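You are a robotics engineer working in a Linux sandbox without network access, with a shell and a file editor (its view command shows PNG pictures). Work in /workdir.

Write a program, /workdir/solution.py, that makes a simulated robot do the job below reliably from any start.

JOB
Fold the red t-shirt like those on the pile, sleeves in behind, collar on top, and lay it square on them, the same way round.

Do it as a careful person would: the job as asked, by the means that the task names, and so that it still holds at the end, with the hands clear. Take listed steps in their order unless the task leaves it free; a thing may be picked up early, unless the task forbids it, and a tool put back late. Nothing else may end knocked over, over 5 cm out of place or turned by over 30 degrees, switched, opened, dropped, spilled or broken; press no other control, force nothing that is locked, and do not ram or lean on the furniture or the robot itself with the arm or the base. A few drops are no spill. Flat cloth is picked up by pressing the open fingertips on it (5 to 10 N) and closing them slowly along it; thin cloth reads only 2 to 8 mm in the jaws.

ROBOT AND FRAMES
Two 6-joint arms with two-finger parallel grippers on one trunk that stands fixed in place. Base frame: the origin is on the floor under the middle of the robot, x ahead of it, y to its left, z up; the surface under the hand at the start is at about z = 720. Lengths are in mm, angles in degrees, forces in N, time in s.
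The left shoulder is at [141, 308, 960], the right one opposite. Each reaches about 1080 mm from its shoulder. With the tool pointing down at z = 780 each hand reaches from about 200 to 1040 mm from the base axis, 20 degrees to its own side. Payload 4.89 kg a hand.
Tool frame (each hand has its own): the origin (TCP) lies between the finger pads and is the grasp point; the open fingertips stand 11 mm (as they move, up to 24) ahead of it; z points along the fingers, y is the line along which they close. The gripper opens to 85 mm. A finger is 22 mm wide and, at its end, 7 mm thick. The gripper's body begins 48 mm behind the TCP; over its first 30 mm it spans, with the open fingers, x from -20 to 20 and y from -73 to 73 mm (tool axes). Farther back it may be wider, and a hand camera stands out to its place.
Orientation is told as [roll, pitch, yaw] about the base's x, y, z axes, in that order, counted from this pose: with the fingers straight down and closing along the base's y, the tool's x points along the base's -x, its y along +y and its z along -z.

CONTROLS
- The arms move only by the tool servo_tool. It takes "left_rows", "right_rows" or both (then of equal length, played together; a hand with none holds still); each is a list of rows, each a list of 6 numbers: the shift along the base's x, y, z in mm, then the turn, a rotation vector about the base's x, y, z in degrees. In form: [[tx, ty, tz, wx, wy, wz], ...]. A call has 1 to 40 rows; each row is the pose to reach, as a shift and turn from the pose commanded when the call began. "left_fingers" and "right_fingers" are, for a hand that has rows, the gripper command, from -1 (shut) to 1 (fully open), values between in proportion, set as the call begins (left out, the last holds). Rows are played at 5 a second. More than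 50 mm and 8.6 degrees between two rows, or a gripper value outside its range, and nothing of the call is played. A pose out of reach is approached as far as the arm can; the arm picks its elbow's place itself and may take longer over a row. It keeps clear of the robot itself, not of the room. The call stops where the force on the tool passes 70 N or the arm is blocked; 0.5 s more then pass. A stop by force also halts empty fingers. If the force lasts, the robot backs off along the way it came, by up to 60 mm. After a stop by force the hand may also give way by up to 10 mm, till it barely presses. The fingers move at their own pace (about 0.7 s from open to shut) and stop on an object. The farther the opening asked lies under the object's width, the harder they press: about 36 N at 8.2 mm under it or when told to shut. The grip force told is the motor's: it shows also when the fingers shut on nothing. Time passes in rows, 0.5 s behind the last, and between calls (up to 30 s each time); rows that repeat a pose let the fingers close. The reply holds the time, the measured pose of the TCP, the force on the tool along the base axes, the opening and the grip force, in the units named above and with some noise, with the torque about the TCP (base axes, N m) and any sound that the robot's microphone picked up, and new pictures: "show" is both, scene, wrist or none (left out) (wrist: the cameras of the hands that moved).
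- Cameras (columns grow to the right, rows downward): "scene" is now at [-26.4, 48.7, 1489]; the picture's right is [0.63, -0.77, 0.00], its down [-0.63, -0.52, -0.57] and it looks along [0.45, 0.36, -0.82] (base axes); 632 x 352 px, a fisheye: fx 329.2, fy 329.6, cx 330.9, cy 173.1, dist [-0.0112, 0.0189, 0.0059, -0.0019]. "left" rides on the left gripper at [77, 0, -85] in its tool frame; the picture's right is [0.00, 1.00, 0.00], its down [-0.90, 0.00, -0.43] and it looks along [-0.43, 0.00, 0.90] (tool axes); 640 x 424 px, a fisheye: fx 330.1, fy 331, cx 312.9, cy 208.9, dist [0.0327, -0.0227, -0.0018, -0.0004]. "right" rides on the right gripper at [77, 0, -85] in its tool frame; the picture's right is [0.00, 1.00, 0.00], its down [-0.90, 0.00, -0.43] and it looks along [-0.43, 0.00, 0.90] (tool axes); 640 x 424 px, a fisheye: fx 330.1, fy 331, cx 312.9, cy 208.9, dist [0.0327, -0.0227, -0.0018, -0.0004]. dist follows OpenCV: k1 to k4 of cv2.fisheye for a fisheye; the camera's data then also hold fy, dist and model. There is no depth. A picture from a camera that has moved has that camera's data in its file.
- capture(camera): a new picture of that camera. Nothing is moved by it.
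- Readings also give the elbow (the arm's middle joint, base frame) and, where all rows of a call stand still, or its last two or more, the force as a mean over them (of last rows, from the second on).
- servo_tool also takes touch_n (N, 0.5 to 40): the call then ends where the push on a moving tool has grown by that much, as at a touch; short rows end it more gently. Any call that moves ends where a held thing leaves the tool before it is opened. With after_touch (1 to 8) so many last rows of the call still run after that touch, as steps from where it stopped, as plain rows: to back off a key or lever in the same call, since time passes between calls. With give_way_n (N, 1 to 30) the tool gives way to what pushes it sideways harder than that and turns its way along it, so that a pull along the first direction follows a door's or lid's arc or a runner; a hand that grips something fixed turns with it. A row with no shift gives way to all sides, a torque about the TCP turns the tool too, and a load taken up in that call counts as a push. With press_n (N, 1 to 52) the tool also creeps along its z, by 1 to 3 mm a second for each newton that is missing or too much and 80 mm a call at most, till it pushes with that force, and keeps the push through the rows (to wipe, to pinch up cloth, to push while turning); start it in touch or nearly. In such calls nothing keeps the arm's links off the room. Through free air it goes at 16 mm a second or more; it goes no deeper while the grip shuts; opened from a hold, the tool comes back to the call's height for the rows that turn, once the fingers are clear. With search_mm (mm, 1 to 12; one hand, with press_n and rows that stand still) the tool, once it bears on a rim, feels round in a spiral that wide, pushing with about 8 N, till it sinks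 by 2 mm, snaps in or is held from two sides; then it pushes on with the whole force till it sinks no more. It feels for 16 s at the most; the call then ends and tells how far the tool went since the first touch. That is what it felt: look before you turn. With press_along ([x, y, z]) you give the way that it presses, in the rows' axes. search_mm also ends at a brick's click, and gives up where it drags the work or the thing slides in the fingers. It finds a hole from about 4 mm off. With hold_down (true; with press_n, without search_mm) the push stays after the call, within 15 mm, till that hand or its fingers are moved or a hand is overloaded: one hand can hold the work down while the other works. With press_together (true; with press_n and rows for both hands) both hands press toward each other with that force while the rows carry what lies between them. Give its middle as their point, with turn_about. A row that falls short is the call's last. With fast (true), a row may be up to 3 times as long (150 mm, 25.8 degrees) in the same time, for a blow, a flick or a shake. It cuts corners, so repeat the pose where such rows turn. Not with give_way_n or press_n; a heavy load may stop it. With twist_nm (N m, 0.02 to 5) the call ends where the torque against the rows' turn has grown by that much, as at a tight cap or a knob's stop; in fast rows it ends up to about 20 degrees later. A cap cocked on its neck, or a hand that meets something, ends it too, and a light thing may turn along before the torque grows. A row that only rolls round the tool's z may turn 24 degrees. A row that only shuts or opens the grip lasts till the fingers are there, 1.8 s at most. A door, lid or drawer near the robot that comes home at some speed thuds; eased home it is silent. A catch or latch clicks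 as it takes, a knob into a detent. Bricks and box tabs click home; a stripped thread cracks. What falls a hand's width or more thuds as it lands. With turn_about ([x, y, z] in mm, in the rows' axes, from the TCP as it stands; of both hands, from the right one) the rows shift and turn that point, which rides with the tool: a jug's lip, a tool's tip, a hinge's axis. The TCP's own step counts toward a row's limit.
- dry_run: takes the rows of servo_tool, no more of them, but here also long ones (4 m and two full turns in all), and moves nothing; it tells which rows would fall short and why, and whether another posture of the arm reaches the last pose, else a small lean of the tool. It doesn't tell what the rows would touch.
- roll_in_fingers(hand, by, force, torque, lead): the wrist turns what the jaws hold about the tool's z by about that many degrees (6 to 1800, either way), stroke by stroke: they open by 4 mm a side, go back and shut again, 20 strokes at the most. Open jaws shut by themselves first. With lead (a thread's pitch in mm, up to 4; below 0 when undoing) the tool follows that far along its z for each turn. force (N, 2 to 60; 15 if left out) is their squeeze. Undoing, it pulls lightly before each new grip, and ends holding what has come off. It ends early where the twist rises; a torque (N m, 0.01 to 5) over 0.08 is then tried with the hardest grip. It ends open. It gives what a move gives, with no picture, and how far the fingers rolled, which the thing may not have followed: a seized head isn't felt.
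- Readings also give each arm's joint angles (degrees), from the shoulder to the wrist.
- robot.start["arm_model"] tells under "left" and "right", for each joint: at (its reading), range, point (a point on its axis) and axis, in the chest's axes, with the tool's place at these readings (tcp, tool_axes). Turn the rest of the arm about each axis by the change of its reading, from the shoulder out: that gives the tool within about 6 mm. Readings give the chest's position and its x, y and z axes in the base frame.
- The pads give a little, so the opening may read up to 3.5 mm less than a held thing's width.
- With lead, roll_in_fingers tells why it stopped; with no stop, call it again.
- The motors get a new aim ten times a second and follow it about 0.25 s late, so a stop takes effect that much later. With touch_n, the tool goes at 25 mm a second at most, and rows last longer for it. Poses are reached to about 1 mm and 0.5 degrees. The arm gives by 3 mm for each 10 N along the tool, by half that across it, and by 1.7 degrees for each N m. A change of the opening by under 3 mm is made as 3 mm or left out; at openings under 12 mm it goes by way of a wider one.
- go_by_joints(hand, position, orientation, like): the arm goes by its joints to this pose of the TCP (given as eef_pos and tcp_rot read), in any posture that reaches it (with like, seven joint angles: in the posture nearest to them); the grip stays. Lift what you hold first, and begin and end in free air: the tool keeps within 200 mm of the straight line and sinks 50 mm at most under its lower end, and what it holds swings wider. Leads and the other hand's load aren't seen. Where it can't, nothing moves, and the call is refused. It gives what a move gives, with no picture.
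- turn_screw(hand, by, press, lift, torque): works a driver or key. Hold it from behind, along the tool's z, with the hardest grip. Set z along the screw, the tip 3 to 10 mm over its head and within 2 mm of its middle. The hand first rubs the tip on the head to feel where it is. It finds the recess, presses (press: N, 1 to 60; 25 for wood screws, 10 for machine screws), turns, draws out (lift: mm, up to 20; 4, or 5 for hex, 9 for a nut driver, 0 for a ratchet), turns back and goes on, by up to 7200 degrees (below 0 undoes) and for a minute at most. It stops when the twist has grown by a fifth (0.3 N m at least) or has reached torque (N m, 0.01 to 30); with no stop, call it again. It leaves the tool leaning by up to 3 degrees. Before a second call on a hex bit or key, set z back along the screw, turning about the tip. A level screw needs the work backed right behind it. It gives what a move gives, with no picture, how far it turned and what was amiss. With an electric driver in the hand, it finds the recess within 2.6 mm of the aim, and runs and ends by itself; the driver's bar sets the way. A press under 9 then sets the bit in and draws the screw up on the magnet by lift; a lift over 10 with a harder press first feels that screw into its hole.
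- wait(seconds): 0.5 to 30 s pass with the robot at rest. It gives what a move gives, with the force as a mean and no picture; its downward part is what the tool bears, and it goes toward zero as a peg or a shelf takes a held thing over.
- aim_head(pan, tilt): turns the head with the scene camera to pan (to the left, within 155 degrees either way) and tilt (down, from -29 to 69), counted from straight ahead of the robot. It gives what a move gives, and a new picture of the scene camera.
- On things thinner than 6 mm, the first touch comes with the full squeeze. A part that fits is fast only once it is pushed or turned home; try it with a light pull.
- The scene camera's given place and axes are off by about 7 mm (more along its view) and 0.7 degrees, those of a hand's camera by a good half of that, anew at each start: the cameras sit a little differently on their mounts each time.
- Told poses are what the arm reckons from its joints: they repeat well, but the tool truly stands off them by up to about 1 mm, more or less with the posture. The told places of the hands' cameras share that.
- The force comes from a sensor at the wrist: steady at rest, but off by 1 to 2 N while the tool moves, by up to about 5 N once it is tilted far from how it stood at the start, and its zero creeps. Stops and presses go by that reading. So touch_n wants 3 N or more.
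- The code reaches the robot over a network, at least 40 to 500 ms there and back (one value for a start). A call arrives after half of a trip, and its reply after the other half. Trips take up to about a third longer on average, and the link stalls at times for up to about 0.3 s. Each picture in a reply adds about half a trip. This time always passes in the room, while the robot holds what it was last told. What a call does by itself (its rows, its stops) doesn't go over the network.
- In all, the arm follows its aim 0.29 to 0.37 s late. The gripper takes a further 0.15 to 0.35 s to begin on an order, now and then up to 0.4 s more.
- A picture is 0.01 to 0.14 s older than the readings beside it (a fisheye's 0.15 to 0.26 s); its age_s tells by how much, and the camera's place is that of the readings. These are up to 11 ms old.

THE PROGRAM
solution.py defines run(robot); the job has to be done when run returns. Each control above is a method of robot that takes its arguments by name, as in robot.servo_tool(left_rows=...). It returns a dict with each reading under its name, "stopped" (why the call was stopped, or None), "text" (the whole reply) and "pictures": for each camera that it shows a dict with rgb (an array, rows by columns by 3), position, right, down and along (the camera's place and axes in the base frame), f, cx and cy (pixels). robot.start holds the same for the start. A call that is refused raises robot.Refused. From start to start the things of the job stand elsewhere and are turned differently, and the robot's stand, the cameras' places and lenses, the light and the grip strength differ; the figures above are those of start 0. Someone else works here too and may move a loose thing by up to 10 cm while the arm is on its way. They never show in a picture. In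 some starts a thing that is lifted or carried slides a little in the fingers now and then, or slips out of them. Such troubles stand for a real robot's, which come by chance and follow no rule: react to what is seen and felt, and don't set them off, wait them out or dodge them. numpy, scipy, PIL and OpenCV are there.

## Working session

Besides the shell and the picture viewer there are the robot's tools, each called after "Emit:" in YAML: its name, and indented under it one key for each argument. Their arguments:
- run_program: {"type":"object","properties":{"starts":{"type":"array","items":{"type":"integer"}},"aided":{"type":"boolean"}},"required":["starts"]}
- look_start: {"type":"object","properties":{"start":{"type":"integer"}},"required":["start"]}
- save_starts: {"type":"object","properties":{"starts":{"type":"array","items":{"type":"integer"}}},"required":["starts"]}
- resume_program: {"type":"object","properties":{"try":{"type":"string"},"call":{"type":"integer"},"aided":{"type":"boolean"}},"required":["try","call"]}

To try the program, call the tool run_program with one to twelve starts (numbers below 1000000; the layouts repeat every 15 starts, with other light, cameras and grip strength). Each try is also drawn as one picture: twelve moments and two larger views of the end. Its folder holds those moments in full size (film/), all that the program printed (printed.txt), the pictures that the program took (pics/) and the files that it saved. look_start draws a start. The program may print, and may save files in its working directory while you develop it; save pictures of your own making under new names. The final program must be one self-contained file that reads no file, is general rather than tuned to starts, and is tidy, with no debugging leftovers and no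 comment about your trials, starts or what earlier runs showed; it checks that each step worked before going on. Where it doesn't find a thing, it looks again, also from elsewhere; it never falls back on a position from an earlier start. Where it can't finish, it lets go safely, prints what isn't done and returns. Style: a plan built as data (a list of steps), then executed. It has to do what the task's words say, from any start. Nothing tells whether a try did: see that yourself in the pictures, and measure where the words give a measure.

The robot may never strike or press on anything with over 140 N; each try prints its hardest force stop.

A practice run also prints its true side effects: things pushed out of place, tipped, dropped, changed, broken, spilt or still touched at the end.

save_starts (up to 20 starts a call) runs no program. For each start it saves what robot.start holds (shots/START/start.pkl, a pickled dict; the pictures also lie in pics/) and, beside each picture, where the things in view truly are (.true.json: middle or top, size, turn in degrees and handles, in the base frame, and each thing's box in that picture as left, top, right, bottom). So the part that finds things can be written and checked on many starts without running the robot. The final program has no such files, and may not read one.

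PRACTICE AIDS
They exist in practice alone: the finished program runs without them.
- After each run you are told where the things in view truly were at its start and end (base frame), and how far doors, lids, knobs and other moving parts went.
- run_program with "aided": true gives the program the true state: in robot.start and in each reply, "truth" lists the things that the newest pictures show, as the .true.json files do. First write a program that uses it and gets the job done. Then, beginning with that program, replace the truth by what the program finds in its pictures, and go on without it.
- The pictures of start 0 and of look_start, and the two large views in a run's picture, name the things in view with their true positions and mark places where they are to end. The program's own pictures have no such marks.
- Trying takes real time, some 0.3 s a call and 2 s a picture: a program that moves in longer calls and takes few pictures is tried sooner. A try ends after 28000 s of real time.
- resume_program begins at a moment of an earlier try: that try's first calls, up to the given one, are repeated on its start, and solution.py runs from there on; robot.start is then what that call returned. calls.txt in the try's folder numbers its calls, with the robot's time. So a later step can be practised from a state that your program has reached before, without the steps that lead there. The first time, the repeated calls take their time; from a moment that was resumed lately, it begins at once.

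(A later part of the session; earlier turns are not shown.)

```bash
cd /workdir && cat src/60_handling*
```

```text
# ---------------------------------------------------------------- handling cloth

def fold_track(line, height, back, drag, resting):
    """The fingertips' track for a fold on the mat: up till the flap hangs free, then down over the flap.

    `line` stands on the fold and faces the part that is to end on top. The fold comes to lie `drag` behind it.
    """
    rise, fall = np.linspace(0, 1, 4), np.linspace(0, 1, 7)
    return pose(line.at(np.r_[back * rise, back - (back + drag) * fall]),
                TABLE + np.r_[height * rise, height + (resting - height) * fall],
                bearing(line.forward) + 90, np.outer(np.r_[0 * rise, fall], line.forward))


def lift_track(line, goal, floor):
    """The fingertips' track that lifts the shirt by its cross fold, on this line, and drapes it over the pile."""
    rise, cross, fall = np.linspace(0, 1, 4), np.r_[np.linspace(0, 1, 6)[1:], 1, 1], np.linspace(0, 1, 10)
    rim, hang = goal.size[0] / 2, goal.size[0] - RIDGE + 3
    yaw, turn = bearing(line.forward) + 90, wrap(bearing(goal.forward) - bearing(line.forward))
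    lifted, over = line.at(185), goal.at(rim + 40)
    return np.vstack([pose(line.at(185 * rise), TABLE + (hang + 28) * rise, yaw),
                      pose(lifted + np.outer(cross, over - lifted), floor + 20 + hang, yaw + turn * cross),
                      pose(goal.at(rim + 40 - (2 * rim + 41 - RIDGE) * fall), floor + hang + 10 - (hang - 12) * fall, yaw + turn,
                           np.outer(fall, goal.forward))])


def leaving(p, direction):
    """Waypoints from a pose out over the edge that was held there, and up."""
    return p + np.array([np.r_[40 * direction, up, 0, 0, 0] for up in (0, 45)])


class Shove:
    """A push that slides the pile along an arc toward a place, or an array of such pushes.

    The open fingers bear on the side of the lowest shirt. They steer the pile so long as the arc is wide.
    """

    RADIUS = 400.0
    LEANS = (15.0, 8.0, 0.0)    # leaning, a hand clears a shirt that juts out on top; leaning more, it rides up

    def __init__(self, pile, place):
        aim, chord = bearing(place - pile.origin), norm(place - pile.origin)
        side = np.round(wrap(aim - bearing(pile.forward)) / 90)
        way = bearing(pile.forward) + 90 * side
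        askew = wrap(aim - way)
        bend = np.sign(askew) * np.minimum(abs(askew), np.degrees(chord / (2 * self.RADIUS)))
        self.length = chord * np.cos(np.radians(askew - bend)) / np.sinc(bend / 180)
        gone, bent = (np.multiply.outer(np.linspace(0, 1, 7), whole) for whole in (self.length, bend))
        middles = Frame(pile.origin, heading(way + bent)).at(gone * np.sinc(bent / 180))
        self.piles = Rectangle(middles, heading(bearing(pile.forward) + 2 * bent), *pile.size)
        self.way = way + 2 * bent
        self.edges = Frame(middles - np.where(side % 2, *pile.size[::-1])[..., None] / 2 * heading(self.way), heading(self.way))

    @classmethod
    def choices(cls):
        """Places in the pile's frame to which one push takes it."""
        side, length, bend = np.meshgrid(np.arange(0, 360, 90), np.arange(40.0, 481.0, 40.0), np.linspace(-0.9, 0.9, 5))
        return (length[..., None] * heading(side + bend * np.degrees(length / (2 * cls.RADIUS)))).reshape(-1, 2)

    def clearance(self, free):
        """The least that a measure of free ground comes to along the push: round the pile, and at the fingers."""
        rim = self.piles.local_corners()
        rim = np.vstack([rim, (rim + np.roll(rim, 1, 0)) / 2])
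        return np.min([*(free(self.piles.at(*point)) for point in rim), free(self.edges.at(-45)) - 50], (0, 1))

    def paths(self, room, loaded):
        """Each way for a hand to come up to the pile, push it and draw back, as (room, hand, path)."""
        stations, gap = [0, *range(7), 6], np.r_[30, np.zeros(7), 30].reshape(-1, *[1] * self.length.ndim)
        edges, way = self.edges[stations], self.way[stations]
        for hand, lean, turn in itertools.product(HANDS, self.LEANS[:2 if loaded else 3], (180, 0)):
            ahead, up = FINGER / 2 * heading(lean)
            azimuth = room.arms[hand].azimuth(edges.origin[3])
            yaw = way - way[3] + azimuth + wrap(way[3] + turn - azimuth)
            path = with_tips_at(edges.at(-ahead - gap), TABLE + 4 + up, yaw, lean * edges.forward, OPEN)
            yield room.for_hands({hand: path}).min(0), hand, path

    def room_both_ways(self, room):
        """The least room that a hand has for this push and for the one that brings the pile back, loaded."""
        back = Shove(self.piles[-1], self.piles[0].origin)
        return np.min([np.max([option[0] for option in shove.paths(room, shove is back)], 0) for shove in (self, back)], 0)


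class Handling:
    """Pinches cloth up, drapes it and lets go of it."""

    TILT = 28.0     # how far the fingers lean as they lay an edge down
    ASKEW = 10.0    # leaning farther toward one finger, the other one misses the cloth

    def __init__(self, hands, eyes):
        self.hands, self.eyes, self.room, self.arms = hands, eyes, hands.room, hands.arms
        self.taken = {}

    def either_way(self, hand, path):
        """A path as it is for the two ways round that a hand can hold the same thing."""
        azimuth = self.arms[hand].azimuth(path[0, :2])
        nearer = azimuth + wrap(path[0, 3] - azimuth, 180)
        return [path + [0, 0, 0, yaw - path[0, 3], 0, 0] for yaw in (nearer, nearer - np.copysign(180, nearer - azimuth))]

    def shares(self, *paths):
        """Every way to give each path to a hand, as (merit, room, paths by hand); the best comes first."""
        options = []
        for hands in itertools.permutations(HANDS, len(paths)):
            for ways in itertools.product(*map(self.either_way, hands, paths)):
                given, awkward, room = {}, 0.0, np.inf
                for hand, way in zip(hands, ways):
                    arm = self.arms[hand]
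                    given[hand] = arm.leaning_to_reach(way)
                    extra_lean = norm(given[hand][:, 4:] - way[:, 4:])
                    awkward += (0.03 * abs(way[0, 3] - arm.azimuth(way[0, :2])) + 0.002 * norm(way[0, :2] - arm.base[:2])
                                + 1.5 * extra_lean[0] + 0.2 * extra_lean.max())
                    askew = abs(given[hand][0, 4:] @ heading(way[0, 3] + 90))
                    room = min(room, 8 * (self.ASKEW - askew))
                room = min(room, self.room.for_hands(given).min())
                options.append((min(room, 35) + 2 * min(room - 8, 0) - awkward, room, given))
        return sorted(options, key=lambda option: -option[0])

    def hover(self, poses, opening):
        """Bring the open fingers over these poses."""
        if any(abs(self.room.pile.distance(p[:2])) < opening / 2 + 8 for p in poses.values()):
            raise NoRoom("the fingers would straddle the pile's edge")
        self.hands.travel({hand: raised(p, self.room.floor(p[:2]) + fingertip_reach(opening) + 70) for hand, p in poses.items()},
                          grips=dict.fromkeys(poses, opening))

    def pinch(self, poses, shirt, opening):
        """From above these poses, press the open fingertips on the cloth and shut them."""
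        hands, lowest = self.hands, TABLE + fingertip_reach(opening)
        if any(self.eyes.has_moved(shirt, hand) for hand in poses):
            raise Missed("the shirt has been moved")
        hands.move({hand: [raised(p, hands.at[hand][2] - 46)] for hand, p in poses.items()})
        for hand, p in poses.items():
            hands.move({hand: [raised(p, lowest - 4)]}, speed=25, touch_n=6)
        self.taken = {hand: raised(hands.at[hand], max(hands.at[hand][2], lowest + 3)) for hand in poses}
        if not hands.move({hand: [p] for hand, p in self.taken.items()}, grips=dict.fromkeys(poses, 0.0)):
            hands.grip(dict.fromkeys(poses, 0.0))
        if min(map(hands.opening, poses)) < 1.0:
            raise Missed("the fingers shut on nothing")

    def carry(self, paths, speed):
        if not self.hands.move(paths, speed) or min(map(self.hands.opening, paths)) < 0.5:
            raise Trouble("a move with the shirt was stopped, or the shirt slipped")

    def let_go(self, direction, opening):
        """Open the fingers and brush them out over the edge that they held, which flattens it."""
        paths = {}
        for hand in self.taken:
            at = self.hands.at[hand]
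            paths[hand] = [at] * 4 + [*self.arms[hand].leaning_to_reach(leaving(at, direction))]
        self.taken = {}
        if not self.hands.move(paths, speed=160, grips=dict.fromkeys(paths, opening)):
            self.put_down()

    def put_down(self):
        """After a mishap: lower what the hands hold to where they took it, let go and rise."""
        hands = self.hands
        if any(norm(hands.at[hand][:3] - p[:3]) > 20 for hand, p in self.taken.items()):
            hands.move({hand: [raised(hands.at[hand], max(hands.at[hand][2], HOVER_Z)), raised(p, HOVER_Z + 50), raised(p, p[2] + 40)]
                        for hand, p in self.taken.items()}, speed=160)
        self.taken = {}
        for hand in HANDS:
            at = hands.at[hand]
            hands.move({hand: [at] * 5 + [raised(at, max(at[2], HOVER_Z + 50))]}, speed=160, grips={hand: 50.0})

    def lay_out(self, shirt, grip, yaw, side):
        """Lift the shirt by one place and draw that toward one side of the mat. Gives a frame there that faces along it."""
        room = self.room
        end, angle = room.places()
        way = heading(angle)
        cloth = np.min([room.for_cloth(end - back * way) - wide
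                        for back, wide in ((-80, 30), (0, 60), (150, 120), (300, 140), (430, 110), (560, 30))], 0)
        end, angle, way, cloth = (part[cloth > min(cloth.max() - 30, -10)] for part in (end, angle, way, cloth))
        both = np.min([room.for_two([end + 75 * way, end - 410 * way], z).max(0) for z in (TABLE + 24, HOVER_Z + 100)], 0)
        best = None
        for hand, arm in self.arms.items():
            last = pose(end, TABLE + 32, arm.azimuth(end) + wrap(angle - arm.azimuth(end), 180))
            high = arm.leaning_to_reach(pose(end - 540 * way, TABLE + 540, last[:, 3]))
            down = arm.leaning_to_reach(np.linspace(high, pose(end - 70 * way, TABLE + 50, last[:, 3]), 5))
            rooms = np.min([cloth, both, room.for_hands({hand: last}), room.for_hands({hand: down}).min(0) + 20], 0)
            for (first,) in self.either_way(hand, pose([grip], TABLE + 24, yaw)):
                first = arm.leaning_to_reach(first)
                score = (np.minimum(rooms, 40) + 2 * min(room.for_hands({hand: first}) - 10, 0) - 0.02 * norm(high[:, :2] - grip)
                         - 0.03 * abs(last[:, 3] - first[3]) - 0.1 * norm(high[:, 4:]) - 2 * norm(first[4:]) + 35 * side * way[:, 1])
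                i = np.argmax(score)
                if best is None or score[i] > best[0]:
                    best = score[i], hand, first, down[:, i], last[i], way[i]
        _, hand, first, down, last, way = best
        if room.for_hands({hand: first}) < -10:
            raise NoRoom("no hand gets at this place")
        self.hover({hand: first}, 45)
        self.pinch({hand: first}, shirt, 45)
        up = self.hands.swing(hand, raised(self.hands.at[hand], 900), down[0])
        self.carry({hand: np.vstack([up, down[0], down, last])}, 240)
        self.let_go(way, 45)
        return Frame(last[:2], -way)

    def spread(self, shirt, grips, span, drop, wanted, may_flip=True):
        """Lift the shirt by two places, pull it taut between them and draw it out on the mat.

        `span` is about how far apart they will be and `drop` how far the shirt hangs.
        `wanted` rates frames on the held edge that face along the shirt. Gives the frame chosen.
        """
        along = np.r_[np.linspace(drop + 70, 60, 7), 0, -40, -40]
        heights = TABLE + np.r_[np.linspace(drop + 60, 50, 7), 30, 24, 75]
        options = [(merit, Pair(self.arms, {hand: path[0] for hand, path in given.items()}))
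                   for merit, room, given in self.shares(*[pose([xy], TABLE + 24, yaw) for xy, yaw in grips]) if room > -8][:4]
        landings = [(merit, pair, *self.landing(pair, shirt, span, along, heights, wanted, may_flip)) for merit, pair in options]
        if not any(np.isfinite(landing[2]) for landing in landings):
            raise NoRoom("the hands have no room to lift the shirt by both places")
        _, pair, _, frame, angle = max(landings, key=lambda landing: landing[0] / 2 + landing[2])
        hands = self.hands
        self.hover(pair.first, 40)
        self.pinch(pair.first, shirt, 40)
        self.carry(pair.lifted(frame.at(along[0]), heights[0], angle, np.linspace(0, 1, 5)), 240)
        pull = heading(angle) * max(span + 35 - pair.gap, 30) / 2
        hands.move({hand: [hands.at[hand] + np.r_[arm.side * pull, 0, 0, 0, 0]] for hand, arm in self.arms.items()},
                   speed=50, touch_n=3.5)
        width = norm(tips_of(hands.at["left"]) - tips_of(hands.at["right"])) - 16
        self.carry(pair.at(frame.at(along[:-2]), heights[:-2], angle, width), 220)
        self.let_go(-frame.forward, 45)
        return frame

    def landing(self, pair, shirt, span, along, heights, wanted, may_flip):
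        """Where best to draw out the shirt that this pair of hands holds: a score, the frame and the hands' line."""
        room, run = self.room, along[0]
        lying = np.copysign(1, dot(shirt.points.mean(0) - pair.middle, heading(pair.angle - 90)))
        end, angle = room.places(20.0, 7.5)
        line = 90 + wrap(angle + 90 * lying - 90, 180 if may_flip else 360)
        frame = Frame(end, heading(angle))
        cloth = np.min([room.for_cloth(frame.at(back, wide * side)) for side in (-1, 0, 1) for back, wide
                        in ((-35, span / 2), (run * 0.3, 200), (run * 0.6, 250), (run - 70, 200), (run, 130))], 0)
        cloth[abs(line - 90) > 100] = -np.inf
        keep = np.flatnonzero(cloth > min(cloth.max() - 30, -15))
        frame, line, cloth = (part[keep[::len(keep) // 3000 + 1]] for part in (frame, line, cloth))
        drawn = [pair.at(frame.at(back), z, line, span) for back, z in zip(along, heights)]
        lifted = [pair.lifted(frame.at(run), heights[0], line, share) for share in np.linspace(0, 1, 5)]
        clear = np.min([*map(room.for_hands, lifted + drawn), *(room.off_pile(p) for poses in drawn for p in poses.values())], 0)
        score = (np.minimum(np.minimum(cloth, clear + 25), 35) + 2 * np.minimum(clear - 5, 0) + wanted(frame)
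                 - 0.03 * abs(line - 90) - 0.02 * abs(line - pair.angle) - 0.01 * norm(frame.at(run) - pair.middle))
        for hand in HANDS:
            lean = norm(drawn[0][hand][:, 4:])
            score -= 0.1 * lean + 0.4 * np.maximum(lean - 25, 0) + 2 * norm(drawn[-2][hand][:, 4:])
        i = np.argmax(np.where(clear > -10, score, -np.inf))
        return score[i] if clear[i] > -10 else -np.inf, frame[i], line[i]

    def ways_along(self, track, span, stretch=0.0):
        """The hands' paths for holding a ridge `span` apart and stretching it a little, with their room; the best come first.

        The track's lean is a share of TILT. Where the hands need room they tilt less, lean apart or lean to one side.
        """
        track = np.vstack([track, leaving(track[-1], -unit(track[-1, 4:]))])
        along, lifted = heading(track[:, 3]), np.arange(len(track))[:, None] > 0
        aside = along * np.interp(np.arange(len(track)), (0, len(track) / 2), (0, 1))[:, None]
        apart, options = (span + stretch * lifted) / 2, []
        for sway in (0, 12, -12):
            for share, parted in itertools.product((1.0, 0.5, 0.0), (0, 8, 16)):
                lean = np.where(lifted, share, 1) * self.TILT * track[:, 4:] + sway * aside
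                merit, room, given = self.shares(*(with_tips_at(track[:, :2] + side * apart * along, track[:, 2], track[:, 3],
                                                                lean - side * parted * along * lifted) for side in (1, -1)))[0]
                options.append((merit + 12 * share - parted - abs(sway) / 2, room, given))
            if not -120 < max(room for _, room, _ in options) < 5:
                break
        return [option[1:] for option in sorted(options, key=lambda option: -option[0])]

    def follow(self, shirt, opening, track, *hold):
        """Pinch up a ridge with both hands, take it along a track and let go of it."""
        for room, given in self.ways_along(track, *hold)[:4]:
            if room > -15:
                first = {hand: path[0] for hand, path in given.items()}
                self.hover(first, opening)
                if self.hands.can_follow(given):
                    self.pinch(first, shirt, opening)
                    self.carry({hand: path[1:-2] for hand, path in given.items()}, 135)
                    return self.let_go(-unit(track[-1, 4:]), 30)
        raise NoRoom("the hands have no room for this fold")

    def push(self, shove, loaded):
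        """Slide the pile over the mat, with or without the red shirt on it. Gives about where that has left it."""
        hands = self.hands
        room, hand, path = max(shove.paths(self.room, loaded), key=lambda option: min(option[0], 15))
        if room < -10:
            raise NoRoom("no hand gets behind the pile")
        hands.travel({hand: raised(path[0], HOVER_Z)}, grips={hand: OPEN})
        hands.move({hand: [raised(path[0], path[0, 2] + 45)]})
        if hands.move({hand: path[:1]}, speed=25, touch_n=6):
            hands.move({hand: path[1:-1]}, speed=60)
        at = hands.at[hand]
        back = at + path[-1] - path[-2]
        hands.move({hand: [back, raised(back, HOVER_Z)]}, speed=160)
        return shove.piles[np.argmin(norm(path[1:-1, :2] - at[:2]))]

    def feel_height(self, xy, above):
        """The height at which shut fingertips meet something as they come down on a place."""
        (hand, (p,)), = self.shares(with_tips_at([xy], above, bearing(xy)))[0][2].items()
        self.hands.travel({hand: p}, grips={hand: 0.0})
        touched = not self.hands.move({hand: [p - [0, 0, above - TABLE - 10, 0, 0, 0]]}, speed=9, touch_n=3.5)
        height = tips_of(self.hands.at[hand])[2]
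        self.hands.move({hand: [p]})
        if not touched:
            raise Trouble("the pile is not where it was seen")
        return height + 1


class Pair:
    """Two hands that hold the cloth and move as one."""

    def __init__(self, arms, first):
        self.arms, self.first = arms, first
        between = first["left"][:2] - first["right"][:2]
        self.middle, self.gap, self.angle = first["right"][:2] + between / 2, norm(between), 90 + wrap(bearing(between) - 90)

    def at(self, middle, z, angle, width):
        return {hand: arm.leaning_to_reach(pose(middle + arm.side * width / 2 * heading(angle), z, self.first[hand][3] + angle - self.angle))
                for hand, arm in self.arms.items()}

    def lifted(self, middle, z, angle, share):
        """The poses at some share of the way from where the cloth was taken up to this place."""
        return self.at(self.middle + (middle - self.middle) * np.asarray(share)[..., None], np.interp(share, (0, 0.7), (HOVER_Z, z)),
                       self.angle + (angle - self.angle) * share, self.gap - 10)
```

```bash
cd /workdir && cat src/70_job*
```

```text
# ---------------------------------------------------------------- the job

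class Job:
    """The steps of the job. Each ends with a look at the shirt, and raises Trouble if it didn't work."""

    MOVES = 40           # at most this many moves go into spreading the shirt out
    SIZE_SLACK = 25.0    # how far a neat shirt's size and edges may be off the pile's
    STICKING_OUT = 15.0
    GIVE = 10.0          # a folded shirt grows this much wider while it hangs
    BULGE = 3.0          # a thick edge looks this much farther out than it is

    def __init__(self, robot):
        self.hands = Hands(robot)
        self.room, self.eyes = self.hands.room, Eyes(self.hands)
        self.handling, self.pattern = Handling(self.hands, self.eyes), Pattern()
        self.shirt = None    # as last seen
        self.frame = None    # from the middle of its hem to its collar, once it lies flat
        self.laid = None     # on the part that was last held, facing the rest
        self.moves = []
        self.trail = []      # where the pile stood before each push that is not yet undone
        self.chance = np.random.default_rng(0)

    def look(self, near=None, z=TABLE + 5):
        self.shirt = self.eyes.shirt(self.shirt.middle if near is None else near, z)

    def look_again(self):
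        """After a mishap: see where the shirt is now, and keep its frame with it."""
        before = self.shirt
        if before is not None:
            self.look(z=before.view.z)
        if self.frame is not None:
            self.frame = Frame(self.frame.origin + self.shirt.middle - before.middle, self.frame.forward)

    # Finding things

    def survey(self):
        hands, eyes, room = self.hands, self.eyes, self.room
        room.middle = eyes.spot_shirt(eyes.first_pictures)
        hands.move({hand: [hands.arms[hand].leaning_to_reach(raised(hands.at[hand], 1150))] for hand in HANDS})
        pictures = eyes.look_round()
        room.set_mat(eyes.mat(pictures))
        near, pile = eyes.spot_shirt(pictures), eyes.spot_pile(pictures)
        room.pile_top = self.handling.feel_height(pile, TABLE + 110)
        for hand in HANDS:
            eyes.calibrate(hand, near)
        room.pile = eyes.pile(pile)
        self.look(near)

    # Spreading the shirt out

    def spread_out(self):
        """Handle the shirt till it lies flat and face up, where and how it can be folded."""
        with contextlib.suppress(NoRoom):
            self.return_pile()
        self.moves.append(None)
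        while (choice := self.next_move()) is not None:
            if sum(move is not None for move in self.moves) >= self.MOVES:
                raise Trouble("the shirt does not come to lie flat")
            self.moves.append(choice[0])
            try:
                self.laid = choice[0](*choice[1:])
            except Trouble:
                self.moves.append(None)
                self.handling.put_down()
                self.look()
            else:
                self.look(self.laid.at(200))

    def next_move(self):
        """The move that gets most out of how the shirt lies, with its arguments; None if it is ready to be folded."""
        shirt, outline, moves = self.shirt, self.shirt.outline, self.moves
        if shirt.covers(self.room.pile.origin):
            return (self.take_off_pile,)
        body, hem_score = self.pattern.find_hem(outline)
        self.frame = self.flat_frame(body) if hem_score > 0.7 else None
        face = 1 if shirt.print_area > 1000 else -1
        smooth = self.frame is not None and hem_score > 0.86 and moves[-1] == self.hold_by_hem
        if smooth and face > 0 and self.off_course(self.frame.forward) < 60:
            if self.fold_room(self.frame) > (-25 if moves[-4:].count(self.hold_by_hem) > 1 else -5):
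                return None
        if moves[-4:].count(None) < 2:
            if self.frame is not None and face * self.frame.forward[0] < -0.3:
                # It would end with its collar toward the robot. Two hands can't swap sides, but one can turn it round.
                return self.draw_out, outline.nearest_corner(self.frame.at(*Pattern.TIP * (1, face))), 1
            if (self.frame is not None or hem_score > 0.8) and moves[-5:].count(self.hold_by_hem) < 3:
                if moves[-1] != self.hold_by_hem or smooth and face > 0:
                    return self.hold_by_hem, body
                return self.hold_by_sleeves, body
            top, sleeve_score, side = self.pattern.find_sleeve(outline)
            sleeve, opposite = (top.at(*Pattern.TIP * (1, s)) for s in (side, -side))
            missing = norm(outline.nearest_corner(opposite) - opposite)
            shows = sleeve_score > 0.85 and missing < 130 or sleeve_score > 0.7 and missing < 60 and hem_score < 0.6
            if shows and moves[-3:].count(self.hold_by_sleeves) < 2:
                return self.hold_by_sleeves, top
            if moves[-1] == self.draw_out:
                head = outline.farthest(-self.laid.forward)
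                tail = outline.ring[np.argmax(norm(outline.ring - head))]
                if norm(tail - head) > (440 if moves[-2] == self.draw_out else 405):
                    return self.hold_by_ends, head, tail
                if moves[-3:].count(self.draw_out) < 3:
                    return self.draw_out, tail
            elif sleeve_score > 0.76:
                return self.draw_out, outline.nearest_corner(sleeve)
            elif moves[-1] == self.hold_by_ends and moves.count(self.hold_by_ends) % 3:
                return self.draw_out, outline.farthest(self.laid.forward)
        tips = shirt.tips()[:3 if self.draw_out in moves else 1]
        return self.draw_out, tips[self.chance.integers(len(tips))], 1

    def neck(self, frame):
        """The middle of the neck near where this frame has it, or None if the outline doesn't show it there."""
        outline, chosen = self.shirt.outline, self.pattern.chosen
        frame = self.pattern.refit(outline, frame, chosen(("neck", "shoulder")))
        return frame.at(*Pattern.NAPE) if self.pattern.agreement(outline, frame, chosen(("neck",))) > 0.7 else None

    def flat_frame(self, body):
        """The frame from hem to collar, or None if the shirt doesn't lie flat between them."""
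        nape = self.neck(body)
        if nape is None or (abs(body.local(nape) - Pattern.NAPE) > (16, 25)).any() or self.shirt.area < 118000:
            return None
        return Frame(body.origin, unit(nape - body.origin))

    def off_course(self, forward):
        """By how much the collar points away from the way that is best for the move onto the pile."""
        return abs(wrap(bearing(forward) - np.clip(bearing(self.room.pile.forward), -20, 20)))

    def fold_room(self, frame):
        """The least room that the hands have in any fold of a shirt that lies flat in this frame."""
        low, high, room = TABLE + 24, TABLE + 190, self.room
        folds = [np.minimum.reduce([room.for_two([frame.at(15, across * side), frame.at(384, across * side)], z)
                                    for across, z in ((120, low), (150, low + 45), (-60, high))]) for side in (1, -1)]
        folds.append(room.for_lift([(frame, 200, low), (frame, 390, high + 60)]))
        return np.min(np.max(folds, 1), 0)

    def handiness(self, frame):
        """Rates a flat shirt's frame, from 0 down: by the room for its folds and by its way round."""
        room = self.fold_room(frame)
        return 0.4 * np.minimum(room - 25, 0) + 2 * np.minimum(room, 0) - 0.5 * np.maximum(self.off_course(frame.forward) - 15, 0)

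    def whim(self, frame):
        """A liking for some direction, which grows each time that a move is made again, so that nothing repeats for ever."""
        return min(7 * self.moves[:-1].count(self.moves[-1]), 28) * dot(frame.forward, heading(137.5 * len(self.moves)))

    def draw_out(self, tip, side=None):
        """Draw the shirt out long by a tip: to the left (1), to the right (-1), or to the side on which the tip lies."""
        grip, out = self.shirt.inside(tip, 20)
        return self.handling.lay_out(self.shirt, grip, bearing(out), side or np.sign(tip[1] - self.shirt.middle[1]))

    def take_off_pile(self):
        pile = self.room.pile
        places = pile.at(*np.array([(60, 40), (60, -40), (0, 0)]).T)
        laid = self.handling.lay_out(self.shirt, places[np.argmax(self.shirt.depth(places) > 0)], bearing(pile.forward), 1)
        self.room.pile = self.eyes.pile(pile.origin)
        return laid

    def hold_by_ends(self, *tips):
        """The ends of a shirt drawn out long are a sleeve and the opposite corner of the hem. This bares the other sleeve."""
        grips = [(grip, bearing(out)) for grip, out in map(self.shirt.inside, tips)]
        return self.handling.spread(self.shirt, grips, 495, 350, lambda laid: np.minimum(self.room.for_two(
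            [laid.at(150, 220), laid.at(150, -220)], HOVER_Z).max(0) - 50, 0) + self.whim(laid))

    def hold_by_sleeves(self, frame):
        """This lays the body flat with its hem toward the robot, and bares both corners of the hem."""
        tips = [self.shirt.outline.nearest_corner(frame.at(*Pattern.TIP * (1, side))) for side in (1, -1)]
        grips = [(grip, bearing(out) + 90) for grip, out in map(self.shirt.inside, tips)]

        def wanted(laid):
            at_hem = self.room.for_two([laid.at(330, side * Pattern.HEM[1]) for side in (1, -1)], TABLE + 24).max(0)
            return np.minimum(at_hem - 30, 0) - 1.5 * np.maximum(self.off_course(-laid.forward) - 35, 0) + self.whim(laid)

        return self.handling.spread(self.shirt, grips, 460, 350, wanted)

    def hold_by_hem(self, frame):
        """This lays the shoulders and the collar flat as well. Turned over in this hold, the hem would roll up."""
        grips = []
        for side in (1, -1):
            out = unit(frame.at(-1, side) - frame.origin)
            grips.append((self.shirt.outline.nearest(frame.at(0, side * Pattern.HEM[1]) + 25 * out) - 18 * out, bearing(out)))
        return self.handling.spread(self.shirt, grips, 300, 440, lambda laid: self.handiness(laid) + self.whim(laid), may_flip=False)

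    # Folding

    def fold_side(self, side, drag):
        """Fold one side with its sleeve in behind. The fold is pulled taut, and runs inward at the hem, which is to lie hidden."""
        frame, half = self.frame, self.room.pile.size[1] / 2 - 9
        length, nape = frame.local(self.shirt.outline.ring)[:, 0].max(), self.neck(frame)
        along, across = Pattern.NAPE if nape is None else frame.local(nape)
        fold = side * half + np.clip(across / 2, -6, 6)
        low, high = frame.at(15, fold - 4 * side), frame.at(length - 44, fold)
        line = Frame((low + high) / 2, -side * left_of(unit(high - low)))
        stretch = np.clip(Pattern.NAPE[0] + 10 - along, 4, 20)
        self.handling.follow(self.shirt, 40, fold_track(line, 170, 162, drag, 12), norm(high - low), stretch)
        self.look()

        outline = self.shirt.outline
        edge, sticking_out = outline.edge(frame, -line.forward, ((25, -400), (length - 70, 400)))
        frame = Frame(edge.at(-half, edge.local(frame.origin)[1]), -side * left_of(edge.forward))
        hem, _ = outline.edge(frame, -frame.forward, ((-90, -half), (90, half)))
        self.frame = Frame(frame.at(frame.local(hem.origin)[0]), frame.forward)
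        nape = self.neck(self.frame)
        if sticking_out > self.STICKING_OUT or nape is None or abs(self.frame.local(nape)[1]) > 22:
            raise Trouble("the side is not folded straight")

    def folded(self, forward):
        """The rectangle round the folded shirt, with this way to the front."""
        ring = self.shirt.outline.ring
        shape = Rectangle.fitted(ring).facing(forward).reaching(ring)
        if shape.distance(ring).max() > self.STICKING_OUT:
            raise Trouble("something sticks out of the folded shirt")
        return shape

    def stack(self):
        """Lift the shirt by its cross fold and drape it over the pile, which is slid nearer if both hands don't get there."""
        room, shape = self.room, self.folded(self.frame.forward)
        room.pile = self.eyes.pile(room.pile.origin)
        if abs(shape.size[1] + self.GIVE - room.pile.size[1]) > self.SIZE_SLACK:
            raise Trouble("the shirt is not as wide as the pile")
        for _ in range(5):
            with contextlib.suppress(NoRoom):
                self.handling.follow(self.shirt, 2 * RIDGE, *self.lift_plan(shape, room.pile))
                return self.look(room.pile.origin, room.pile_top + 14)
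            place = self.route_to_berth(shape)[0]
            self.trail.append(room.pile)
            self.shove_pile(place)
        raise NoRoom("the hands don't get the shirt onto the pile")

    def cross_fold(self, shape):
        """The line on which the lower half of the shirt is folded in behind. A little length goes into the bend."""
        return Frame(shape.at(shape.size[0] / 2 - self.room.pile.size[0] - 6), shape.forward)

    def lift_plan(self, shape, pile):
        """The track for lifting the shirt onto the pile, and how far apart the hands hold its cross fold."""
        return lift_track(self.cross_fold(shape), pile, self.room.pile_top), max(shape.size[1] - 48, 128)

    # Sliding the pile

    def free_of_shirt(self, xy):
        return np.minimum(self.room.on_mat(xy) - 10, -self.shirt.depth(xy) - 30)

    def berth_merit(self, shape, piles):
        """Rates places of the pile for the lift onto it: by the hands' reach and room, and by how far the shirt is turned."""
        room, line, length = self.room, self.cross_fold(shape)[None], piles.size[0]
        reach = np.max([norm(piles.at(80) - arm.base[:2]) for arm in room.arms.values()], 0)
        merit = -0.1 * np.maximum(reach, 950) - 0.15 * abs(wrap(bearing(piles.forward) - bearing(shape.forward)))
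        near, high = piles[reach < 1150], room.pile_top + length + 20
        rooms = np.full(len(merit), -200.0)
        rooms[reach < 1150] = room.for_lift([(line, 0, TABLE + 24), (line, 190, high), (near, length / 2 + 40, high),
                                             (near, -length / 2 - 10, room.pile_top + 100)]).max(0)
        return merit + np.minimum(rooms, 20)

    def route_to_berth(self, shape):
        """The places through which to push the pile so that both hands get the shirt onto it."""
        room, choices, found = self.room, Shove.choices(), []
        piles, routes, merits = room.pile[None], np.zeros((1, 0, 2)), np.zeros(1)
        for _ in range(2):
            start, choice = np.indices((len(routes), len(choices))).reshape(2, -1)
            places = piles[start].at(*choices[choice].T)
            shoves = Shove(piles[start], places)
            clear = shoves.clearance(self.free_of_shirt)
            merits, free = merits[start] + np.minimum(clear, 15) / 2 - 0.02 * shoves.length - 25, np.flatnonzero(clear > 0)
            berths = self.berth_merit(shape, shoves.piles[-1][free])
            best = np.argsort(-merits[free] - berths)[:len(choices)]
            rooms = Shove(piles[start[free[best]]], places[free[best]]).room_both_ways(room)
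            best, rooms = best[rooms > -4], rooms[rooms > -4]
            piles, merits = shoves.piles[-1][free[best]], merits[free[best]] + np.minimum(rooms, 15) / 2
            routes = np.concatenate([routes[start[free[best]]], piles.origin[:, None]], 1)
            found += zip(merits + berths[best], routes, (piles[i] for i in range(len(routes))))
        for _, route, berth in sorted(found, key=lambda option: -option[0])[:12]:
            if self.handling.ways_along(*self.lift_plan(shape, berth))[0][0] > -5:
                return route
        raise NoRoom("the pile can't be brought within reach of both hands")

    def shove_pile(self, place):
        """Push the pile toward a place and see where it has gone. With the red shirt on it, that shows where."""
        room, pile = self.room, self.room.pile
        shove, seat = Shove(pile, place), pile.local(self.shirt.points.mean(0))
        loaded = self.shirt.covers(pile.origin)
        if not loaded and shove.clearance(self.free_of_shirt) < -25:
            raise NoRoom("the shirt lies in the pile's way")
        room.pile = self.handling.push(shove, loaded)
        if loaded:
            self.look(room.pile.origin, room.pile_top + 14)
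            room.pile.origin = room.pile.origin + self.shirt.points.mean(0) - room.pile.at(*seat)
        else:
            room.pile = self.eyes.pile(room.pile.origin)

    def return_pile(self):
        """Push the pile back the way that it came."""
        while self.trail:
            goal = self.trail[-1]
            for _ in range(3):
                if norm(self.room.pile.origin - goal.origin) > 24:
                    self.shove_pile(goal.origin)
            if norm(self.room.pile.origin - goal.origin) > 35 or self.room.pile.forward @ goal.forward < 0.9:
                raise NoRoom("the pile is not back in its place")
            self.trail.pop()

    # The last look

    def inspect(self):
        self.check_cover()
        pile, shirt = self.room.pile, self.shirt
        packet, local = self.folded(pile.forward), pile.local(shirt.outline.ring)
        beyond = np.array([-local.min(0), local.max(0)]) - pile.size / 2 - self.BULGE
        offs = np.vstack([beyond, beyond.sum(0), pile.local(packet.corners()) - pile.local_corners()])
        if abs(offs).max() > self.SIZE_SLACK - 2:
            raise Trouble("the shirt does not lie square on the pile")
        nape = self.neck(Frame(packet.at(packet.size[0] / 2 - Pattern.HORN[0]), packet.forward))
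        if shirt.print_area < 1000 or nape is None or abs(packet.local(nape)[1]) > 22:
            raise Trouble("the collar does not show in the middle on top")

    def check_cover(self):
        shirt, view = self.shirt, self.shirt.view
        bare = view.colours.dyed & (shirt.depth(view.grid) < -40) & (self.room.pile.distance(view.grid) < 100)
        if bare.sum() * view.cell ** 2 > 1500:
            raise Trouble("the shirt does not cover the pile")


# ---------------------------------------------------------------- the plan

Step = collections.namedtuple("Step", "name action arguments again_from")
ATTEMPTS = 5


def plan(job):
    """The steps in their order. A step that fails names the one from which the work is taken up again."""
    return [
        Step("find the mat, the pile and the shirt", job.survey, (), 0),
        Step("spread the shirt out, face up", job.spread_out, (), 1),
        Step("fold its left side in behind", job.fold_side, (1, 25), 1),
        Step("fold its right side in behind", job.fold_side, (-1, 0), 1),
        Step("fold it in half and lay it on the pile", job.stack, (), 1),
        Step("see that the shirt lies neatly", job.inspect, (), 1),
        Step("push the pile back to its place, if it was moved", job.return_pile, (), 6),
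        Step("see that the shirt still covers the pile", job.check_cover, (), 1),
    ]


def carry_out(job, steps, index=0):
    """Do the steps. Gives those that are not done."""
    failures, upset = 0, False
    while index < len(steps) and failures < ATTEMPTS:
        step = steps[index]
        try:
            if upset:
                job.look_again()
            step.action(*step.arguments)
            index, upset = index + 1, False
        except (Trouble, job.hands.robot.Refused) as trouble:
            print(f"Could not {step.name}: {trouble}.")
            job.handling.put_down()
            index = index if isinstance(trouble, Missed) else step.again_from
            failures, upset = failures + 1, True
    return steps[index:]


def run(robot):
    job = Job(robot)
    left = carry_out(job, plan(job))
    with contextlib.suppress(Trouble, robot.Refused):
        job.return_pile()
    print("Not done: " + "; ".join(step.name for step in left) + "." if left else "The folded shirt lies on the pile.")
```

```bash
cd /workdir && cat dev/ed.py dev/off.py dev/k25.py dev/full.py dev/build.py dev/mockall.sh && ls runs | tail -20
```

```text
def sub(f,a,b):
    f='/workdir/src/'+[n for n in __import__('os').listdir('/workdir/src') if n.startswith(str(f))][0] if isinstance(f,int) else f
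    s=open(f).read(); assert s.count(a)==1,(f,a,s.count(a)); open(f,'w').write(s.replace(a,b))
def between(f,a,b,new):
    f='/workdir/src/'+[n for n in __import__('os').listdir('/workdir/src') if n.startswith(str(f))][0] if isinstance(f,int) else f
    s=open(f).read(); assert s.count(a)==1,(f,a,s.count(a)); i=s.index(a); j=len(s) if b is None else s.index(b,i+1); open(f,'w').write(s[:i]+new+s[j:])
"""a Job at a logged moment, without a robot"""
import sys,re,ast; sys.path.insert(0,'/workdir/dev')
from h3 import *
import obs
class Done(BaseException): pass
def at(run,n):
    L=open(f'/workdir/runs/{run}/log.txt').read(); c=ast.literal_eval(re.search(rf'^CTX {n} (.*)',L,re.M).group(1))
    R=lambda q:q and (Rectangle(q[:2],heading(q[2]),*q[3:]) if q[3:] else Frame(q[:2],heading(q[2])))
    J=job(0); J.room.set_mat(R(c['mat'])); J.room.pile=R(c['pile']); J.room.pile_top=c['top']; J.pattern=Pattern(); J.chance=np.random.default_rng(0)
    J.frame,J.laid=R(c['frame']),R(c['laid']); J.moves=[m and getattr(J,m,None) for m in c['moves']]; J.trail=[]
    for tag,k,ps,T in obs.observations('/workdir/runs/'+run):
        if k==n: J.shirt=Shirt(TopView(ps,np.array(c['near']),480,c['z'],2.)); J.T=T
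    def hover(poses,o): print('   hover',{h:p.round().tolist() for h,p in poses.items()}); raise Done
    J.handling.hover=hover
    return J
"""best landings of the hem hold at logged moments: k25.py RUN:n ..."""
import sys; sys.path.insert(0,'/workdir/dev')
from off import *
import inspect,textwrap
src=open('/workdir/src/60_handling.py').read(); a=src.index('    def landing('); b=src.index('    def ways_along')
code=textwrap.dedent(src[a:b]).replace("    i = np.argmax(np.where","    SHOW(locals())\n    i = np.argmax(np.where")
def SHOW(v):
    fr=v['frame']; s=np.where(v['clear']>-10,v['score'],-999); R=J.fold_room(fr); print('  pair',{h:p[[0,1,3]].round().tolist() for h,p in v['pair'].first.items()},len(s))
    for nm,i in (('best',np.argmax(s)),('roomy',np.argmax(np.where(R>8,s,-9999)))):
        print('    ',nm,fr.origin[i].round(),round(bearing(fr.forward[i]),1),'score',s[i].round(),'cloth',v['cloth'][i].round(),'clear',v['clear'][i].round(),'fold',R[i].round(),'whim',J.whim(fr[i]).round(),'lean',[norm(v['drawn'][0][h][i,4:]).round() for h in HANDS])
G=Handling.landing.__globals__; G['SHOW']=SHOW; exec(code,G); Handling.landing=G['landing']
for a in sys.argv[1:]:
    r,n=a.split(':'); J=at(r,int(n)); print(a); body,_=J.pattern.find_hem(J.shirt.outline); J.moves.append(J.hold_by_hem)
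    try: J.hold_by_hem(body)
    except Done: pass
    except Trouble as e: print(e)

CAP=520
_run=run
def run(robot):
    robot=Rec(robot); guarded(lambda:_run(robot))
"""build.py [dev file] [run:call[:var]]... : solution.py = src (+ recorder + dev file + resume contexts)"""
import sys,glob,re,pickle,ast,numpy as np
src=''.join(open(f).read() for f in sorted(glob.glob('/workdir/src/*.py')))
if len(sys.argv)>1:
    src+=open('/workdir/dev/rec.py').read(); ctx=[]
    for a in sys.argv[2:]:
        run,call,*var=a.split(':'); L=open(f'/workdir/runs/{run}/log.txt').read(); call=int(call)
        m=re.search(rf'^CTX {call} (.*)',L,re.M)
        if m: c=ast.literal_eval(m.group(1))
        else:
            sys.path.insert(0,'/workdir/dev'); from sv import *
            allp=[q for q in pictures('/workdir/runs/'+run) if q[0]<30]; E=Eyes.__new__(Eyes); E.room=Room({}); M=E.mat([q[3] for q in allp if q[1]=='start' and q[0]>0][:6])
            t=[t for q in allp for t in q[4].get('truth',[]) if 'teal' in t['name']][0]
            err=eval(re.search(r'^cal (.*)',L,re.M).group(1),{'array':list}); T=[o[3] for o in observations('/workdir/runs/'+run) if o[1]==call][0]
            at=[float(x) for x in re.search(rf'^#{call-2} .*\|l (\S+) (\S+) (\S+)',L,re.M).groups()]
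            c=dict(at=at,error=err,mat=[*M.origin.round().tolist(),float(bearing(M.forward)),*M.size.round().tolist()],pile=[*t['centre'][:2],t['yaw']+90,216,175],near=T['centre'][:2])
        c['var']=eval(f'dict({":".join(var)})'); ctx.append(c)
    S=pickle.load(open('/workdir/shots/0/start.pkl','rb'))
    src+=f"\nCTX={ctx!r}\nARM_MODEL={S['arm_model']!r}\n"+open(sys.argv[1]).read()
open('/workdir/solution.py','w').write(src)
#!/bin/bash
# mockall.sh starts... : two at a time
export OMP_NUM_THREADS=1 OPENBLAS_NUM_THREADS=1
printf '%s\n' "$@" | xargs -P2 -I{} sh -c 'python3 /workdir/dev/mock.py {} > /tmp/mock/out{}.txt 2>&1'
for s in "$@"; do cat /tmp/mock/out$s.txt | sed 's/   spread//g' | tr '\n' ' ' | sed 's/   tight/\n   tight/g; s/The folded shirt lies on the pile./OK/' | cut -c1-${W:-230}; echo; done
026_start67
026_start68
026_start69
026_start70
026_start71
026_start72
026_start74
027_start6
028_start101
028_start75
028_start76
028_start77
028_start78
028_start82
028_start83
028_start84
028_start86
028_start87
028_start88
028_start92
```

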